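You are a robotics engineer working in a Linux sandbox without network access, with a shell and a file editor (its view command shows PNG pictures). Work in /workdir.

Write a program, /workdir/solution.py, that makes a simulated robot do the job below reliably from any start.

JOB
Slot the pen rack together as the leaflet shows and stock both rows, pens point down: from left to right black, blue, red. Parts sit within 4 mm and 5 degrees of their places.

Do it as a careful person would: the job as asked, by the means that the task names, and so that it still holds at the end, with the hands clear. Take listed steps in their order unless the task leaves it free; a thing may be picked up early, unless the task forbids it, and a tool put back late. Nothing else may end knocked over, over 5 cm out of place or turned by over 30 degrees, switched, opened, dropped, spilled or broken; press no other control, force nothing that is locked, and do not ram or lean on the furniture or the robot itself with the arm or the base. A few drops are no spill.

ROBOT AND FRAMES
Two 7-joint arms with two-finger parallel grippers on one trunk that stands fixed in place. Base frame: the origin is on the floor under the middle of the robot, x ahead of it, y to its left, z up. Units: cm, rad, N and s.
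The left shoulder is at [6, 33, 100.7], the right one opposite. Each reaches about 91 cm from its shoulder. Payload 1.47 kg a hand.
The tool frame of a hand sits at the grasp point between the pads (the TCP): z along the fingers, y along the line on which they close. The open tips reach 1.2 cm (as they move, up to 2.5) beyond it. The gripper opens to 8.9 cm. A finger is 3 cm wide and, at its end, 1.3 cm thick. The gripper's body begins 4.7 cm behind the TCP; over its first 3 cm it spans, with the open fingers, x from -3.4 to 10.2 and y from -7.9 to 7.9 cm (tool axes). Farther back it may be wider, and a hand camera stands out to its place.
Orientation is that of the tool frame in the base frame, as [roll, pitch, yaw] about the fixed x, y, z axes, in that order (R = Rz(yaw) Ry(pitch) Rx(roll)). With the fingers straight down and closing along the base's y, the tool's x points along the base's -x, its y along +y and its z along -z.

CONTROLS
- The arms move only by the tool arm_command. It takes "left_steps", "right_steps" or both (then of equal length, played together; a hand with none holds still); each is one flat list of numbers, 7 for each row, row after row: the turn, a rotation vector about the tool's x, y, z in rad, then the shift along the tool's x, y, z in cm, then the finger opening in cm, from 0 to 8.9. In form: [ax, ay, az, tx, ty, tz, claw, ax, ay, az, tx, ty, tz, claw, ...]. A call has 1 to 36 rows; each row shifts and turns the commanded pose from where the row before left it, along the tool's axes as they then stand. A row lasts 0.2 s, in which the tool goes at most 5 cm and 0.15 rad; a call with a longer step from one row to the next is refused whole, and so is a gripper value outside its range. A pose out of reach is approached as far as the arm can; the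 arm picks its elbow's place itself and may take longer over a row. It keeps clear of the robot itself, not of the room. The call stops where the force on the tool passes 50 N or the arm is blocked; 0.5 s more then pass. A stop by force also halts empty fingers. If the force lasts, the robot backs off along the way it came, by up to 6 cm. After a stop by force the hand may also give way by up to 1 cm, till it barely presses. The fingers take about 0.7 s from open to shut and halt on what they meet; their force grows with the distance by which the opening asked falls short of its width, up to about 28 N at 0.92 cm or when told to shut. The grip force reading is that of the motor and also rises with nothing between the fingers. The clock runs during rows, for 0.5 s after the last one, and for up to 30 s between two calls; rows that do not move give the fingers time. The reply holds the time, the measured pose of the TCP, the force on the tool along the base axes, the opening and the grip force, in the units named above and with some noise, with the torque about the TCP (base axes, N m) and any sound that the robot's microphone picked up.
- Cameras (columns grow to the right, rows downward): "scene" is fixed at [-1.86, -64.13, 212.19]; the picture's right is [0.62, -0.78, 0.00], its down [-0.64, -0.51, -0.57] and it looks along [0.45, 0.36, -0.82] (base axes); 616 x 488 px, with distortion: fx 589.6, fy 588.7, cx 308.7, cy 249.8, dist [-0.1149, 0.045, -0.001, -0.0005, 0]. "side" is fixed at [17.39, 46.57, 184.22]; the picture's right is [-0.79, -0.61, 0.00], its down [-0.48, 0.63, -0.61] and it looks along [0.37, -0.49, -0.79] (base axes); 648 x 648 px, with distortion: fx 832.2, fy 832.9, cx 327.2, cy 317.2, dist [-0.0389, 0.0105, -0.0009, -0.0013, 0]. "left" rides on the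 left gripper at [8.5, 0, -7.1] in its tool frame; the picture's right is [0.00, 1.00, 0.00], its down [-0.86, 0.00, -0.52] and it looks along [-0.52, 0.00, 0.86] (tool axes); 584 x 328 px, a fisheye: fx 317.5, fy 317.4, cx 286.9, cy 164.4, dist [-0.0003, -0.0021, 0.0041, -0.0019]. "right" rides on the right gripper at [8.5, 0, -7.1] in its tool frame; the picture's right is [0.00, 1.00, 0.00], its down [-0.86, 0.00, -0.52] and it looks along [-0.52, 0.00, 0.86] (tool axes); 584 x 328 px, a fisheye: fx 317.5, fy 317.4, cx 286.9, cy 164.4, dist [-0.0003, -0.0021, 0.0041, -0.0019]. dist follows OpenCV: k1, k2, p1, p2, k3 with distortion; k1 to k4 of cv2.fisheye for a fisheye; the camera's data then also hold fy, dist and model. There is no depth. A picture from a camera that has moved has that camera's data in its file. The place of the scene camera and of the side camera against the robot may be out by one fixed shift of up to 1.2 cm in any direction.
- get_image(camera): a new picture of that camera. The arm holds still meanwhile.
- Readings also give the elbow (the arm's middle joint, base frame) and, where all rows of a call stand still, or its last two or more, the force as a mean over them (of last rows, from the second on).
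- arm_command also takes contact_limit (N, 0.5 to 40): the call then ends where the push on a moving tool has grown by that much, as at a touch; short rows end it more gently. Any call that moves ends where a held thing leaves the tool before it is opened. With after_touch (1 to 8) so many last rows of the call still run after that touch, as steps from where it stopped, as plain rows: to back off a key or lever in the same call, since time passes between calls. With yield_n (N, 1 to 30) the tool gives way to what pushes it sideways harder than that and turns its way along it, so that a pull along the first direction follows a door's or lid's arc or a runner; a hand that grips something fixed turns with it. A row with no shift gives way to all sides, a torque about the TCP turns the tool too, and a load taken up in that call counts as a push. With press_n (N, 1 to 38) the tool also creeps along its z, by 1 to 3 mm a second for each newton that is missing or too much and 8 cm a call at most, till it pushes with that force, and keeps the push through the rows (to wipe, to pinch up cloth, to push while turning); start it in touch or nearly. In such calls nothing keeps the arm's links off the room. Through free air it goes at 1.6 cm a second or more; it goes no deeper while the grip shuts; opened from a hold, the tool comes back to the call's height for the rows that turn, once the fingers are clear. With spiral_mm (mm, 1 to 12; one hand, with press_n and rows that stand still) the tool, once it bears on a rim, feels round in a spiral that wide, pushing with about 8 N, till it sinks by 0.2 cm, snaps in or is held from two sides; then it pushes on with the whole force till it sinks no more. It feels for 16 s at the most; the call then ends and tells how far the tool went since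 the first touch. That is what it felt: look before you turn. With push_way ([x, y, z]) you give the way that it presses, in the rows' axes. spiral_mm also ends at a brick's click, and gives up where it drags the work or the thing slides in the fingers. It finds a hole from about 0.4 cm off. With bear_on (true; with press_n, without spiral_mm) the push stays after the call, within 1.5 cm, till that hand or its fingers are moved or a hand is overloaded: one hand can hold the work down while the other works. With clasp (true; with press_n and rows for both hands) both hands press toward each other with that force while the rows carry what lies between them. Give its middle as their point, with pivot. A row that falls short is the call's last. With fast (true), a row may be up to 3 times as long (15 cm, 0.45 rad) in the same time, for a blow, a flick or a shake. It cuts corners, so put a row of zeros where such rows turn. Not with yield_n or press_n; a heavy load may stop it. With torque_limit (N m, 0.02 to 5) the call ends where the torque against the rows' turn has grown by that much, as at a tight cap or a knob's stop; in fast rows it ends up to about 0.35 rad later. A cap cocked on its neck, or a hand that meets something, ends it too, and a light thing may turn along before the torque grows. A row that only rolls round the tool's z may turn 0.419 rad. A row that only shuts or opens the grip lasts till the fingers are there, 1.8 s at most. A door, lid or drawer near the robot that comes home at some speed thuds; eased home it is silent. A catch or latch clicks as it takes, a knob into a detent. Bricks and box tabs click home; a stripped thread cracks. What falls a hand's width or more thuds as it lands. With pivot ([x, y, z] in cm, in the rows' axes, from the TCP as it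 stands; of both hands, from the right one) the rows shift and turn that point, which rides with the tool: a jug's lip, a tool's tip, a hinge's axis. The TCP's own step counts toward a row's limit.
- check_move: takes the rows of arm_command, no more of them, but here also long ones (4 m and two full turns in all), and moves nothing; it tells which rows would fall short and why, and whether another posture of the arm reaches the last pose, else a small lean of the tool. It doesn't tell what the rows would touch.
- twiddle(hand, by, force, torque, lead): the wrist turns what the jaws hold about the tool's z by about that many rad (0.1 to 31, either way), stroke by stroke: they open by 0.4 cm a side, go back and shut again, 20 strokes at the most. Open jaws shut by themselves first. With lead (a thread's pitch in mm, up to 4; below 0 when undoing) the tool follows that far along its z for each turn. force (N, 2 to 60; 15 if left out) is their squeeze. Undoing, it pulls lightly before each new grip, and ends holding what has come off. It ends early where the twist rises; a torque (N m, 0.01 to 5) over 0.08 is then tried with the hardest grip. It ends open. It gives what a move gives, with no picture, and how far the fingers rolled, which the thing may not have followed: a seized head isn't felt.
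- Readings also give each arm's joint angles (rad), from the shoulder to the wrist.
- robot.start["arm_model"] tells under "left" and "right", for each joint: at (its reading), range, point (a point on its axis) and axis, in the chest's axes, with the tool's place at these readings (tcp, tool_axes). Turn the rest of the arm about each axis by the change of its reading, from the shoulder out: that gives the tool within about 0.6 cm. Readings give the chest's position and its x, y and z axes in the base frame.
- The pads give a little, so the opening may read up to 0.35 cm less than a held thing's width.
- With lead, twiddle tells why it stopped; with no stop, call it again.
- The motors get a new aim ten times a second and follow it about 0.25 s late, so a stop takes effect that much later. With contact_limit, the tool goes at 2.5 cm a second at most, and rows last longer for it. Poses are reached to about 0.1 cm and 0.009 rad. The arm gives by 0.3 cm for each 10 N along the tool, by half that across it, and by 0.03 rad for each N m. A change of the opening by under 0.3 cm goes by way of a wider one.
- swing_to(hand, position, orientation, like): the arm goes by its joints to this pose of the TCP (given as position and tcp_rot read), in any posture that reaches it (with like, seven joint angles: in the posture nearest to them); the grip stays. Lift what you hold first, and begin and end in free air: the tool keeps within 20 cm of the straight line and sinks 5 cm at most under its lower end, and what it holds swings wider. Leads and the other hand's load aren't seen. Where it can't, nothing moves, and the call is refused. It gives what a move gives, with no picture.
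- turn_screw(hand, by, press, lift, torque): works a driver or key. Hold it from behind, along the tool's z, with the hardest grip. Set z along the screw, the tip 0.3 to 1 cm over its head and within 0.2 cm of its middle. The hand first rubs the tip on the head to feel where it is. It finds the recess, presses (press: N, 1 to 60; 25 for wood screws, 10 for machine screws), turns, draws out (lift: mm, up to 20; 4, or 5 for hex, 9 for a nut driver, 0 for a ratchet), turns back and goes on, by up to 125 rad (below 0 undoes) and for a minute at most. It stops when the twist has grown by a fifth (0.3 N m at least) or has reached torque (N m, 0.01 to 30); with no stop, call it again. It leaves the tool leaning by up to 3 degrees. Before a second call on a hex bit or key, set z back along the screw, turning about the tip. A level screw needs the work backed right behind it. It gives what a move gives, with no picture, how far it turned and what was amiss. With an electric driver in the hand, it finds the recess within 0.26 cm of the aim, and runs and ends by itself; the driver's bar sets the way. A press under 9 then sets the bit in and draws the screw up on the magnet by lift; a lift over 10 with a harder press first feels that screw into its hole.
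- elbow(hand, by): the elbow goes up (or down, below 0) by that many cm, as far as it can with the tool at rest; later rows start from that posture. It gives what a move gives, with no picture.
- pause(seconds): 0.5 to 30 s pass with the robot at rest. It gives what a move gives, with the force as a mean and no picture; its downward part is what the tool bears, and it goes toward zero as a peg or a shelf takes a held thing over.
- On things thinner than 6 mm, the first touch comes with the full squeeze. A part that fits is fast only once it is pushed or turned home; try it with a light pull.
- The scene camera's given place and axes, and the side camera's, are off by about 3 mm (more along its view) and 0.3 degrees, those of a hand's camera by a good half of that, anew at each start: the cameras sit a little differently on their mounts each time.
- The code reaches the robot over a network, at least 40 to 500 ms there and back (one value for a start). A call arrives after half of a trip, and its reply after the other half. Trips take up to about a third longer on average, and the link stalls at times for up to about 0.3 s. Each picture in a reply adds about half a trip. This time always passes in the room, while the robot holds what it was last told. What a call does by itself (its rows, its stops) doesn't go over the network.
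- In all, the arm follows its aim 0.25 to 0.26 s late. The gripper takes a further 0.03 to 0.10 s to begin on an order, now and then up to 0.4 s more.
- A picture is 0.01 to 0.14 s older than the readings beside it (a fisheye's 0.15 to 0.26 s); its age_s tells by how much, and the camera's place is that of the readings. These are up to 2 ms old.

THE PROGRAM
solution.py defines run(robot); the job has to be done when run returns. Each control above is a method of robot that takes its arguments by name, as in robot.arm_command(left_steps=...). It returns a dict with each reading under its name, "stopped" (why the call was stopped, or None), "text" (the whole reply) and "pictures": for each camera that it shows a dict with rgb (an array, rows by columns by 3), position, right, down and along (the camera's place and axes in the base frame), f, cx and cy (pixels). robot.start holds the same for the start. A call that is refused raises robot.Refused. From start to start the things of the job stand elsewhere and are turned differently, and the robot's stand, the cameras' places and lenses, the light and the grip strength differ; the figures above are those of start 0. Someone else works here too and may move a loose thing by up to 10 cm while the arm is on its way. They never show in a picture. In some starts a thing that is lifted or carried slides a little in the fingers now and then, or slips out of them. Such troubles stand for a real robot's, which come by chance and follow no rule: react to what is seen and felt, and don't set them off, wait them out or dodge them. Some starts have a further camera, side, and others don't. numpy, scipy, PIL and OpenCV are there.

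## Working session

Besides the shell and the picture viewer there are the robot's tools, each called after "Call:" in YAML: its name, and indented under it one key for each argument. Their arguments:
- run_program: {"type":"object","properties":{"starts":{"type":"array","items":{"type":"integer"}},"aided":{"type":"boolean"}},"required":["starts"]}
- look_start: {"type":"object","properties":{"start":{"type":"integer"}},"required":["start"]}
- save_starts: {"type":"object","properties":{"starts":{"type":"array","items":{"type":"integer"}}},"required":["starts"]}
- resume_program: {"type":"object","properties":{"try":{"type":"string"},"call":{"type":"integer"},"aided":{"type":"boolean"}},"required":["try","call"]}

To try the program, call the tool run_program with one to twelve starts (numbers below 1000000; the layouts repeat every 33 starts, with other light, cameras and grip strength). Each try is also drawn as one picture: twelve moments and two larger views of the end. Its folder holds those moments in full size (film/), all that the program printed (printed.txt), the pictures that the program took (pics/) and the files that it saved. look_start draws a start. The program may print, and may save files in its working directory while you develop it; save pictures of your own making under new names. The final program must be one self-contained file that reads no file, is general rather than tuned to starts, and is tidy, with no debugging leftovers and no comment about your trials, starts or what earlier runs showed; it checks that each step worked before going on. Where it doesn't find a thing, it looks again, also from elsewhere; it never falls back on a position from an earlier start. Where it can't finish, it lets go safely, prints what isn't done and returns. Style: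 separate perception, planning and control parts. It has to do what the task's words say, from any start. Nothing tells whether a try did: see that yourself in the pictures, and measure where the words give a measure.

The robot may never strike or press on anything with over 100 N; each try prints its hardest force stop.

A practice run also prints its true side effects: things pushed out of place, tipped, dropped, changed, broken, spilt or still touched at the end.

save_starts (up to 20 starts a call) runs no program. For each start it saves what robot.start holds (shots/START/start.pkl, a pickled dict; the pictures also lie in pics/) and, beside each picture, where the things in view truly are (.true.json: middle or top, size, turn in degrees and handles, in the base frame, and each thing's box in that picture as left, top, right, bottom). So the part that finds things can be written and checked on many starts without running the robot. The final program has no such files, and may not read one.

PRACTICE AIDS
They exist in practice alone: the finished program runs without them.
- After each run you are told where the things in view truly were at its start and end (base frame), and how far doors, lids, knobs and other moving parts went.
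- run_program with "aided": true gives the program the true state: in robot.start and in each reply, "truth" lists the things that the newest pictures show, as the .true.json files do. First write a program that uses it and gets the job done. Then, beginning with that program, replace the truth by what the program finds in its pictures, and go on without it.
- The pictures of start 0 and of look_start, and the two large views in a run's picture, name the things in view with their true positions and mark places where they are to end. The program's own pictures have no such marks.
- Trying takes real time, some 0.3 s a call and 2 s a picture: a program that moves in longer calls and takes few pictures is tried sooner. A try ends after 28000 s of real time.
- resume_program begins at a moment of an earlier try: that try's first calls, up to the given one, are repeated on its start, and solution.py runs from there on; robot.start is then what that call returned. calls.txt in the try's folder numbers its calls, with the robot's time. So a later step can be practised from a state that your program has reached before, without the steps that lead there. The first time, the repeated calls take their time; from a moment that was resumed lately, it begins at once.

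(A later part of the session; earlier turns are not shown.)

View /workdir/start0/pics/000_side.png

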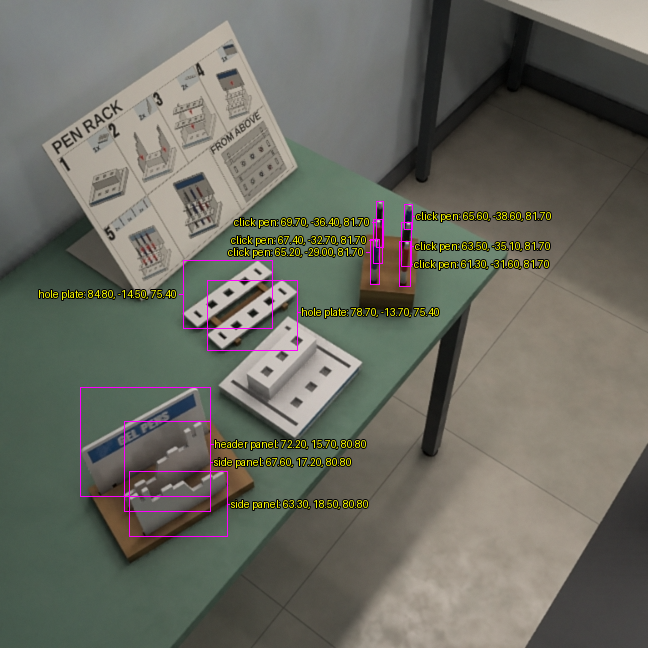

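```bash
cd /workdir && ls runs && cat runs/013_start1/notes.txt | cut -c1-220 | head -120; cat dev/study2.py; ls v | head -80
```

```text
003_start7
004_start1
005_start1
006_start1
007_start1
007_start4
008_start1
008_start13
008_start20
009_start0
009_start10
009_start11
009_start13
009_start16
009_start2
009_start20
009_start24
009_start29
009_start31
009_start4
009_start6
010_start1
010_start13
010_start20
011_start1
012_start1
012_start13
012_start2
013_start1
013_start13
013_start2
014_start1
015_start1
016_start1
[5 16s] l travel 1 [ 63.    19.02 108.   179.91 -25.15  -0.11] q [ 0.46  0.05 -0.19  1.82 -0.14  0.86  0.34]
[7 19s] l travel 1 [ 67.78  30.92 108.17 179.79 -47.96 -24.81] q [ 0.31  0.02 -0.33  2.    0.82  0.47 -1.07]
[9 21s] r travel 1 [  62.98  -18.99  108.02 -179.91  -25.1    -0.17] q [ 0.26  0.04  0.02  1.81 -0.15  0.86  0.36]
[11 23s] r travel 1 [  67.95  -31.03  108.01 -179.91  -48.3    24.81] q [ 0.1   0.03 -0.12  2.    0.83  0.47 -1.08]
[12 23s] stand base (array([60.92,  2.  , 74.  , -0.01,  0.03,  0.14]), array([215, 212, 228, 307]), array([228, 228, 256, 332]), np.float64(0.92))
[12 23s] stand panel holder (array([61.48, 26.62, 73.95,  0.07, -0.01,  0.31]), array([91, 42, 84, 80]), array([93, 56, 91, 86]), np.float64(0.9))
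[12 23s] slot side panel [56.94 26.62 74.54  0.45 -0.05 90.27] [70  4 32  8] [88  7 40 10] 0.76
[12 23s] slot side panel [ 61.43  26.52  74.52  -0.49   0.03 -89.9 ] [46 56 34 15] [58 68 44 18] 0.78
[12 23s] slot header [66.3  26.66 74.55  0.06  2.05  0.16] [101  74  28  55] [101  76  30  56] 0.96
[12 23s] stand pen block (array([ 58.3 , -18.42,  73.98,  -0.01,  -0.02, -24.7 ]), array([58, 50, 37, 22]), array([77, 94, 49, 23]), np.float64(0.67))
[12 23s] pen red [ 57.74 -13.9   74.61  -1.15   0.04 -24.7 ] [62 44 33  4] [80 59 58  9] 0.68
[12 23s] pen black [ 55.92 -17.55  74.64  -0.85   0.68 -24.71] [26 10 51  0] [55 21 62  0] 0.61
[12 23s] pen blue [ 54.49 -21.09  74.62   0.69  -0.04 -24.7 ] [41  1 56  0] [51  6 80  0] 0.69
[12 23s] pen blue [ 62.29 -15.39  74.67   1.05   0.23 -24.7 ] [56 56 10  0] [80 72 16  0] 0.71
[12 23s] pen red [ 60.43 -19.95  74.74  -1.71  -0.93 -24.69] [44 25  8  4] [79 48 18  9] 0.51
[12 23s] pen black [ 58.76 -23.34  74.55  -0.23  -0.33 -24.7 ] [32 12 36 31] [37 14 46 66] 0.66
[12 23s] plate [72.87 -3.02 75.45 -0.01 -0.03 -3.92] [196 199 200 198] [197 203 201 203] 0.98
[12 23s] plate [79.06 -3.44 75.42  0.01  0.01 -3.93] [143 142 143 188] [145 145 143 192] 0.98
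[13 43s] r travel 1 [ 50.02 -32.18 108.11 179.91  -0.17  -0.11] q [ 0.05 -0.13 -0.03  1.86 -0.01  1.41  0.02]
[14 46s] l travel 1 [ 61.55   6.68  91.23 155.62   6.7    8.19] q [ 0.46  0.48 -0.18  1.62  0.61  1.05  0.15]
[16 52s] l travel 1 [  61.55    1.15   92.71 -166.62   -6.19 -130.12] q [ 0.37  0.46  0.13  1.61  0.12  0.87 -1.85]
[18 60s] l travel 2 [ 61.34   8.08  91.18 177.5   -2.69  88.69] q [ 0.89  0.56 -0.58  1.53  0.27  1.11  1.82]
[20 64s] l travel 1 [ 50.04  32.15 107.86 179.79  -0.23  -0.29] q [ 0.8  -0.18 -0.71  1.87 -0.12  1.41  0.11]
[21 68s] r travel 1 [ 58.53   2.24  91.15 159.45  -3.09 101.47] q [ 0.35  0.39  0.28  1.83 -0.35  0.61 -0.91]
[23 76s] r travel 2 [  65.86   -3.     91.05  176.81   16.62 -110.07] q [ 0.51  0.63 -0.16  1.39  0.41  1.01  2.1 ]
[25 80s] r travel 2 [  71.54  -10.38   91.63 -130.86   44.4   -25.44] q [-0.12  0.94  0.27  1.11  0.9   1.32  0.53]
[26 80s] calib [60.96  2.   73.97  0.06 -0.06  0.13] [275 300 331 300 263 306] [298 326 367 342 312 339] [array([-0.02,  0.25, -0.29, -0.01,  0.01, -0.03]), array([-0.12,  0.02, -0.06,  0.08,  0.24, -0.2 ])]
[27 85s] r travel 2 [ 49.84 -31.87 108.02 179.91  -0.11   0.  ] q [-0.1  -0.14  0.12  1.87  0.02  1.41  0.01]
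[28 88s] l travel 1 [  63.69   26.62   92.4  -173.49   15.7   -28.71] q [ 0.59  0.68 -0.6   1.3   0.15  1.46 -0.48]
[30 93s] l travel 1 [ 63.39  32.53  91.38 173.49  39.99  80.39] q [ 0.27  0.62 -0.69  1.57  1.03  1.52  0.76]
[31 93s] measure panel holder [61.59 26.64 73.95  0.19 -0.02  0.04] d [ 0.11  0.02  0.01  0.12 -0.01 -0.27] [96 48 66 80 30 18] [113  62 104  88  61  19] 0.75
[31 93s] slot side panel [57.17 26.65 74.53 -0.35 -0.29 89.77] [ 68   6  30   7  75 114] [ 88   9  39   9 123 157] 0.7
[31 93s] slot side panel [ 61.63  26.62  74.55   0.     0.17 -89.98] [46 57 33 16 54 95] [ 58  68  41  18 127 146] 0.65
[31 93s] slot header [66.16 26.63 74.63  0.13  3.18  0.06] [88 86 27 31 87 97] [101  91  29  31 101 115] 0.88
[32 101s] l travel 1 [  49.96   32.28  108.04 -179.98   -0.4    -0.29] q [ 0.67 -0.17 -0.59  1.87 -0.1   1.41  0.09]
[33 106s] r travel 1 [ 57.17 -19.13  92.97 179.39 -17.07 121.7 ] q [-0.02  0.31  0.2   1.76  0.24  1.19 -2.05]
[35 110s] r travel 2 [  63.3   -22.92   92.3  -155.79  -10.89   68.93] q [ 0.    0.71  0.06  1.16  0.29  1.59 -1.23]
[36 110s] measure pen block [ 58.29 -18.39  73.96   0.15  -0.03 -24.9 ] d [-0.01  0.02 -0.02  0.16 -0.01 -0.19] [56 51 38 26 48 69] [75 91 49 27 54 92] 0.73
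[36 110s] pen red [ 57.98 -13.6   74.57   0.25  -0.54 -24.9 ] [54 47 17  8 36 41] [80 60 62 14 72 67] 0.56
[36 110s] pen black [ 56.15 -17.45  74.56   0.04  -0.1  -24.9 ] [28 10 46  0 55 40] [54 21 64  0 72 80] 0.6
[36 110s] pen blue [ 54.29 -21.25  74.54  -0.31   0.13 -24.9 ] [29  4 57  0 33 53] [53  7 78  0 80 65] 0.61
[36 110s] pen blue [ 62.38 -15.6   74.66   0.18  -0.44 -24.9 ] [58 56  6  0 45 58] [80 72 16  0 74 80] 0.68
[36 110s] pen red [ 60.51 -19.38  74.57   0.18  -0.2  -24.9 ] [37 26  6  0 54 59] [80 48 18  3 80 80] 0.58
[36 110s] pen black [ 58.75 -23.15  74.51   0.51  -0.13 -24.9 ] [28 20 38 31 32 54] [37 26 50 60 80 80] 0.6
[36 110s] later [72.87 -3.02 75.45 -0.01 -0.03 -3.92] 0.74
[36 110s] later [79.06 -3.44 75.42  0.01  0.01 -3.93] 1.4
[36 110s] pick side panel left 1.25 [  1.2   0.    8.3 180.    0.    0. ] 0.5
[37 115s] r travel 1 [  49.93  -32.    107.79 -179.91   -0.29   -0.11] q [ 0.09 -0.14 -0.06  1.87 -0.01  1.4   0.03]
[38 118s] l travel 1 [  51.46   31.94   91.39 -170.28  -41.48  -68.87] q [ 1.23 -0.72 -1.43  2.54 -0.06  0.41 -1.35]
[39 118s] measure side panel [57.24 26.66 74.49 -0.68  0.06 89.65] d [ 0.01 -0.08 -0.04 -0.33  0.35 -0.12] [121] [148] 0.79
[40 125s] l travel 2 [ 57.3   27.87  87.63 179.11   0.11  89.09] q [ 0.45  0.26 -0.37  2.01  0.12  0.87  1.57]
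[41 125s] measure side panel [57.12 26.59 74.46  0.24  0.43 90.08] d [-0.07  0.13 -0.03  0.91  0.38  0.44] [121  90] [146 128] 0.76
[42 127s] settle [ 0.21  0.08 -0.05] [-0.33 -0.08  0.19]
[43 128s] settle [-0.02  0.03 -0.07] [-0.33 -0.08  0.19]
[44 132s] l arm_c {'contact_limit': 3.0} [57.13 27.82 82.76] F [ 0.1  0.1 -0.4] gap 2.39 
[44 132s] at [-0.03 -0.02 -0.01  0.14 -0.19  0.19]
[45 133s] gripped 0.48 [0.5 0.3 0.2] [-0.02 -0.03  0.02  0.14 -0.19  0.19]
[47 135s] load side panel d [-0.09  0.01 -0.01  0.07  0.57  0.41] [58] [80] 0.68
[48 142s] l travel 2 [ 62.08   8.55  85.59 179.79   0.69   0.4 ] q [ 0.48  0.59 -0.09  1.54  0.07  1.02  0.37]
[49 146s] r travel 2 [  69.4    -6.11   88.01 -171.83   35.24  -63.31] q [0.21 0.88 0.01 1.1  0.66 1.25 1.12]
[51 146s] measure base [60.94  1.97 73.98  0.06 -0.04  0.16] d [-0.01 -0.03  0.01 -0.01  0.02  0.03] [310 236] [347 270] 0.88
[51 146s] load side panel d [ 0.05  0.05 -0.11  0.19 -0.41 -0.8 ] [98 63] [121  80] 0.78
[52 148s] settle [-0.19 -0.07  0.15] [-0.01 -0.32  0.17]
[53 150s] settle [-0.06 -0.02  0.06] [-0.29  0.14  0.17]
[54 151s] settle [ 0.02 -0.07 -0.09] [-0.29  0.14  0.17]
[55 153s] settle [-0.02  0.09 -0.01] [-0.18  0.14  0.17]
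[56 154s] settle [ 0.01 -0.04 -0.03] [-0.18  0.14  0.17]
[57 158s] l arm_c {'contact_limit': 3.0} [62.17  8.64 82.77] F [-0.9 -0.2  0.8] gap 0.48 stopped in row 18 (left hand): the force on the tool changed by as much as was asked; the commanded pose now lies on the row's line
[57 158s] peck 0 [ 0.02 -0.04  0.02 -0.24  0.09 -0.05] [-0.9 -0.2  0.8]
[62 164s] measure base [60.94  2.   73.97  0.09 -0.04  0.1 ] d [-0.01  0.03 -0.02  0.03 -0.   -0.06] [247 292] [285 323] 0.88
[62 164s] measure side panel [60.94  8.64 74.53  0.21  0.13 -0.03] d [-0.01  0.07 -0.07  0.35  0.08 -0.08] [87 89] [119 116] 0.73
[62 164s] SEATED left side panel [ 0.01  0.03 -0.05] [ 0.12  0.17 -0.14]
[62 164s] pick side panel left 0.89 [  1.2   0.    9.3 180.    0.    0. ] 0.5
[63 169s] r travel 2 [  50.17  -31.91  108.27 -179.97   -0.06    0.4 ] q [ 0.1  -0.13 -0.07  1.85 -0.01  1.42  0.02]
[64 172s] l travel 2 [ 61.51  27.16  93.59 152.18   9.   -30.31] q [-0.06  0.67  0.03  1.2   0.31  1.67 -0.55]
[65 172s] measure side panel [ 61.57  26.65  74.5   -0.06   0.15 -90.21] d [-0.02 -0.06 -0.05 -0.07 -0.01 -0.23] [99] [139] 0.69
[66 176s] l travel 1 [ 61.68  25.4   88.87 179.74   0.29 -90.58] q [ 0.01  0.39  0.14  1.77 -0.07  1.   -1.4 ]
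[67 176s] measure side panel [ 61.62  26.67  74.55  -0.01   0.1  -89.95] d [-0.03  0.05  0.05  0.05 -0.06  0.26] [ 95 110] [139 124] 0.76
[68 178s] settle [-0.01 -0.06  0.03] [0.1  0.1  0.07]
[69 181s] l arm_c {'contact_limit': 3.0} [61.61 25.3  83.93] F [-1.2  0.3  0.4] gap 2.4 
[69 181s] at [ 0.16  0.02 -0.08  0.1   0.1   0.07]
[70 183s] gripped 0.53 [-0.3 -0.1 -0.6] [ 0.14  0.03 -0.07  0.1   0.1   0.07]
[72 185s] load side panel d [ 0.01 -0.02 -0.14  0.04 -0.07  0.14] [84] [94] 0.85
[73 192s] l travel 3 [  62.16   -4.64   86.35 -179.79   -0.52   -0.17] q [ 0.57  0.83  0.04  1.12 -0.04  1.19  0.61]
[75 203s] r travel 3 [  43.53   -0.02   87.49 -114.59   -2.29 -111.38] q [ 0.72  0.35  0.43  2.21 -1.44  1.32 -2.26]
[77 203s] measure base [60.94  1.98 73.99 -0.06 -0.1   0.3 ] d [-0.   -0.02  0.02 -0.15 -0.06  0.2 ] [207 188] [278 216] 0.79
[77 203s] load side panel d [-0.18  0.05  0.19  0.14 -0.57 -0.46] [74 80] [136  97] 0.65
[78 206s] settle [-0.08  0.09 -0.09] [0.2  0.08 0.21]
[79 208s] settle [-0.05 -0.02 -0.01] [0.2  0.08 0.21]
[80 209s] settle [-0.05 -0.02  0.01] [0.2  0.08 0.21]
[81 211s] settle [-0.    0.08 -0.03] [0.2  0.08 0.21]
[82 212s] settle [0.1  0.02 0.03] [0.2  0.08 0.21]
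[83 214s] l arm_c {'contact_limit': 3.0} [62.42 -4.69 85.21] F [-0.5 -1.1 -0.3] gap 0.53 stopped in row 8 (left hand): the force on the tool changed by as much as was asked; the commanded pose now lies on the row's line,
[83 214s] peck 0 [ 0.06 -0.04  1.17  0.44 -0.48 -0.26] [-0.5 -1.1 -0.3]
[84 216s] settle [-0.16 -0.03 -0.01] [ 0.03 -0.44  0.15]
[85 217s] settle [ 0.06 -0.02  0.02] [-0.26  0.08  0.15]
[86 219s] settle [-0.02  0.01 -0.03] [-0.26  0.08  0.15]
[87 221s] l arm_c {'contact_limit': 3.0} [62.46 -4.56 85.22] F [0.1 0.6 0.7] gap 0.53 stopped in row 6 (left hand): the force on the tool changed by as much as was asked; the commanded pose now lies on the row's line, as
[87 221s] peck 1 [ 0.05 -0.03  1.19 -0.25 -0.19 -0.16] [0.1 0.6 0.7]
[88 222s] settle [-0.15 -0.    0.05] [ 0.04 -0.32 -0.31]
[89 224s] settle [-0.09  0.09  0.03] [ 0.04 -0.32 -0.31]
[90 225s] settle [-0.01 -0.08 -0.01] [-0.13  0.08 -0.3 ]
[91 226s] settle [ 0.04  0.04 -0.03] [-0.13  0.08 -0.3 ]
[92 228s] settle [ 0.04  0.03 -0.02] [-0.13  0.08 -0.3 ]
[93 230s] l arm_c {'contact_limit': 3.0} [62.48 -4.55 85.22] F [-0.2 -0.3  1.4] gap 0.53 stopped in row 7 (left hand): the force on the tool changed by as much as was asked; the commanded pose now lies on the row's line,
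[93 230s] peck 2 [ 0.1  -0.05  1.19 -0.08 -0.36  0.13] [-0.2 -0.3  1.4]
[94 232s] settle [0.15 0.04 0.03] [ 0.15 -0.15 -0.13]
[95 233s] settle [ 0.    0.03 -0.01] [ 0.15 -0.15 -0.13]
[96 235s] l arm_c {'contact_limit': 3.0} [62.49 -4.62 85.24] F [-0.4  0.   0.1] gap 0.53 stopped in row 6 (left hand): the force on the tool changed by as much as was asked; the commanded pose now lies on the row's line,
[96 235s] peck 3 [ 0.11  0.04  1.21  0.26 -0.36  0.14] [-0.4  0.   0.1]
[97 237s] r travel 1 [  43.59   -0.08   86.86 -114.59   -2.29 -111.38] q [ 0.72  0.37  0.43  2.2  -1.45  1.32 -2.25]
[99 237s] measure base [60.96  2.   74.   -0.05 -0.17  0.33] d [ 0.02  0.02  0.01  0.01 -0.06  0.03] [181 197] [283 237] 0.72
[99 237s] load side panel d [-0.02  0.01 -0.14  0.08  1.17 -0.27] [78 71] [128  88] 0.67
[100 240s] settle [-0.11  0.03 -0.03] [-0.18 -0.31  0.14]
[101 241s] settle [ 0.02  0.01 -0.04] [-0.13 -0.25  0.14]
[102 243s] l arm_c {'contact_limit': 3.0} [62.59 -4.6  85.35] F [ 0.3 -0.6  0.6] gap 0.53 stopped in row 4 (left hand): the force on the tool changed by as much as was asked; the commanded pose now lies on the row's line
[102 243s] peck 4 [-0.01 -0.08  1.46 -0.18  0.25 -0.14] [ 0.3 -0.6  0.6]
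[103 244s] settle [-0.1   0.03  0.01] [-0.13 -0.31  0.14]
[104 245s] settle [ 0.05  0.06 -0.01] [-0.13 -0.31  0.14]
[105 247s] settle [ 0.07 -0.06 -0.06] [-0.13 -0.31  0.14]
exec(open('/workdir/dev/load.py').read())
B=pickle.load(open('v/bases.pkl','rb'))
def world(n,sides=True):
    L,T=layout(n)
    b=L['base'][0] if L['base'] else shift(61+5*round((B[n][0][0,3]-61)/5),2+5*round((B[n][0][1,3]-2)/5),74)
    hd=L['header']; holder=hd@shift(-4.8,0,-.6); c=np.mean([p[:3,3] for p in L['pens']],0)
    ob=[BASE.boxes.placed(b),HEADER.boxes.placed(hd),HOLDER.boxes.placed(holder),LEAFLET.boxes.placed(B[n][1]),Boxes.spanning((c[0]-5,c[0]+5,c[1]-6,c[1]+6,74,79))]+[PEN.boxes.placed(p) for p in L['pens']]
    ob+=[SIDE.boxes.placed(b@s) for s in SIDE_SEATS] if sides else [SIDE.boxes.placed(s) for s in L['sides']]
    return L,b,ob+[Boxes.spanning((40,120,-80,80,60,73.7))]
def across(P,rolls=(0,),gap=5.0):
    out=[]
    for flip,y,tilt,roll in itertools.product((90,-90),(-3,-2,-1,0,1,2,3),range(-50,51,10),rolls):
        T=P@hand_pose((0,y,0),flip,tilt,roll)
        tips=apply(T,[(sx*1.5,sy*(gap/2+1.3),fingertip(gap)) for sx in(1,-1) for sy in(1,-1)])
        T=moved(T,Z*(74.25-tips[:,2].min()))
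        c=apply(T,(0,0,fingertip(gap)-.8)); d=P[:3,3]+P[:3,1]*y-c; d[2]=0; T=moved(T,d)
        out.append((T,(flip,y,tilt,roll)))
    return out
if __name__=='__main__':
  for n in range(33):
    L,b,ob=world(n); s=f'{n:2d} base{b[:2,3]} '
    for k,P in enumerate(L['plates']):
        s+=f' | {xya(P)[[0,1,3]].round(0)} '
        for rolls in((0,),(-9,9)):
            best=None
            for h in SH:
                C=across(P,rolls); Ts=np.array([c[0] for c in C]); body=Body(SH[h],5.0)
                r,sp=body.assess(Ts,Boxes.joined(ob)); r2,sp2=body.assess(np.array([moved(T,3*Z) for T in Ts]),Boxes.joined(ob))
                ok=(r>.3)&(r2>.3)
                for i in np.flatnonzero(ok):
                    cost=abs(C[i][1][1])*8+abs(C[i][1][2])
                    if best is None or cost<best[0]: best=(cost,h[0],C[i][1][1:3])
            s+=' '+(str(best[1:]).replace(' ','') if best else '--')
    print(s)
a.png
b.png
bases.pkl
c.png
d.png
leaf0.png
mount1.pkl
parts0.png
scenes0.png
scenes1.png
scenes2.png
summ.txt
```

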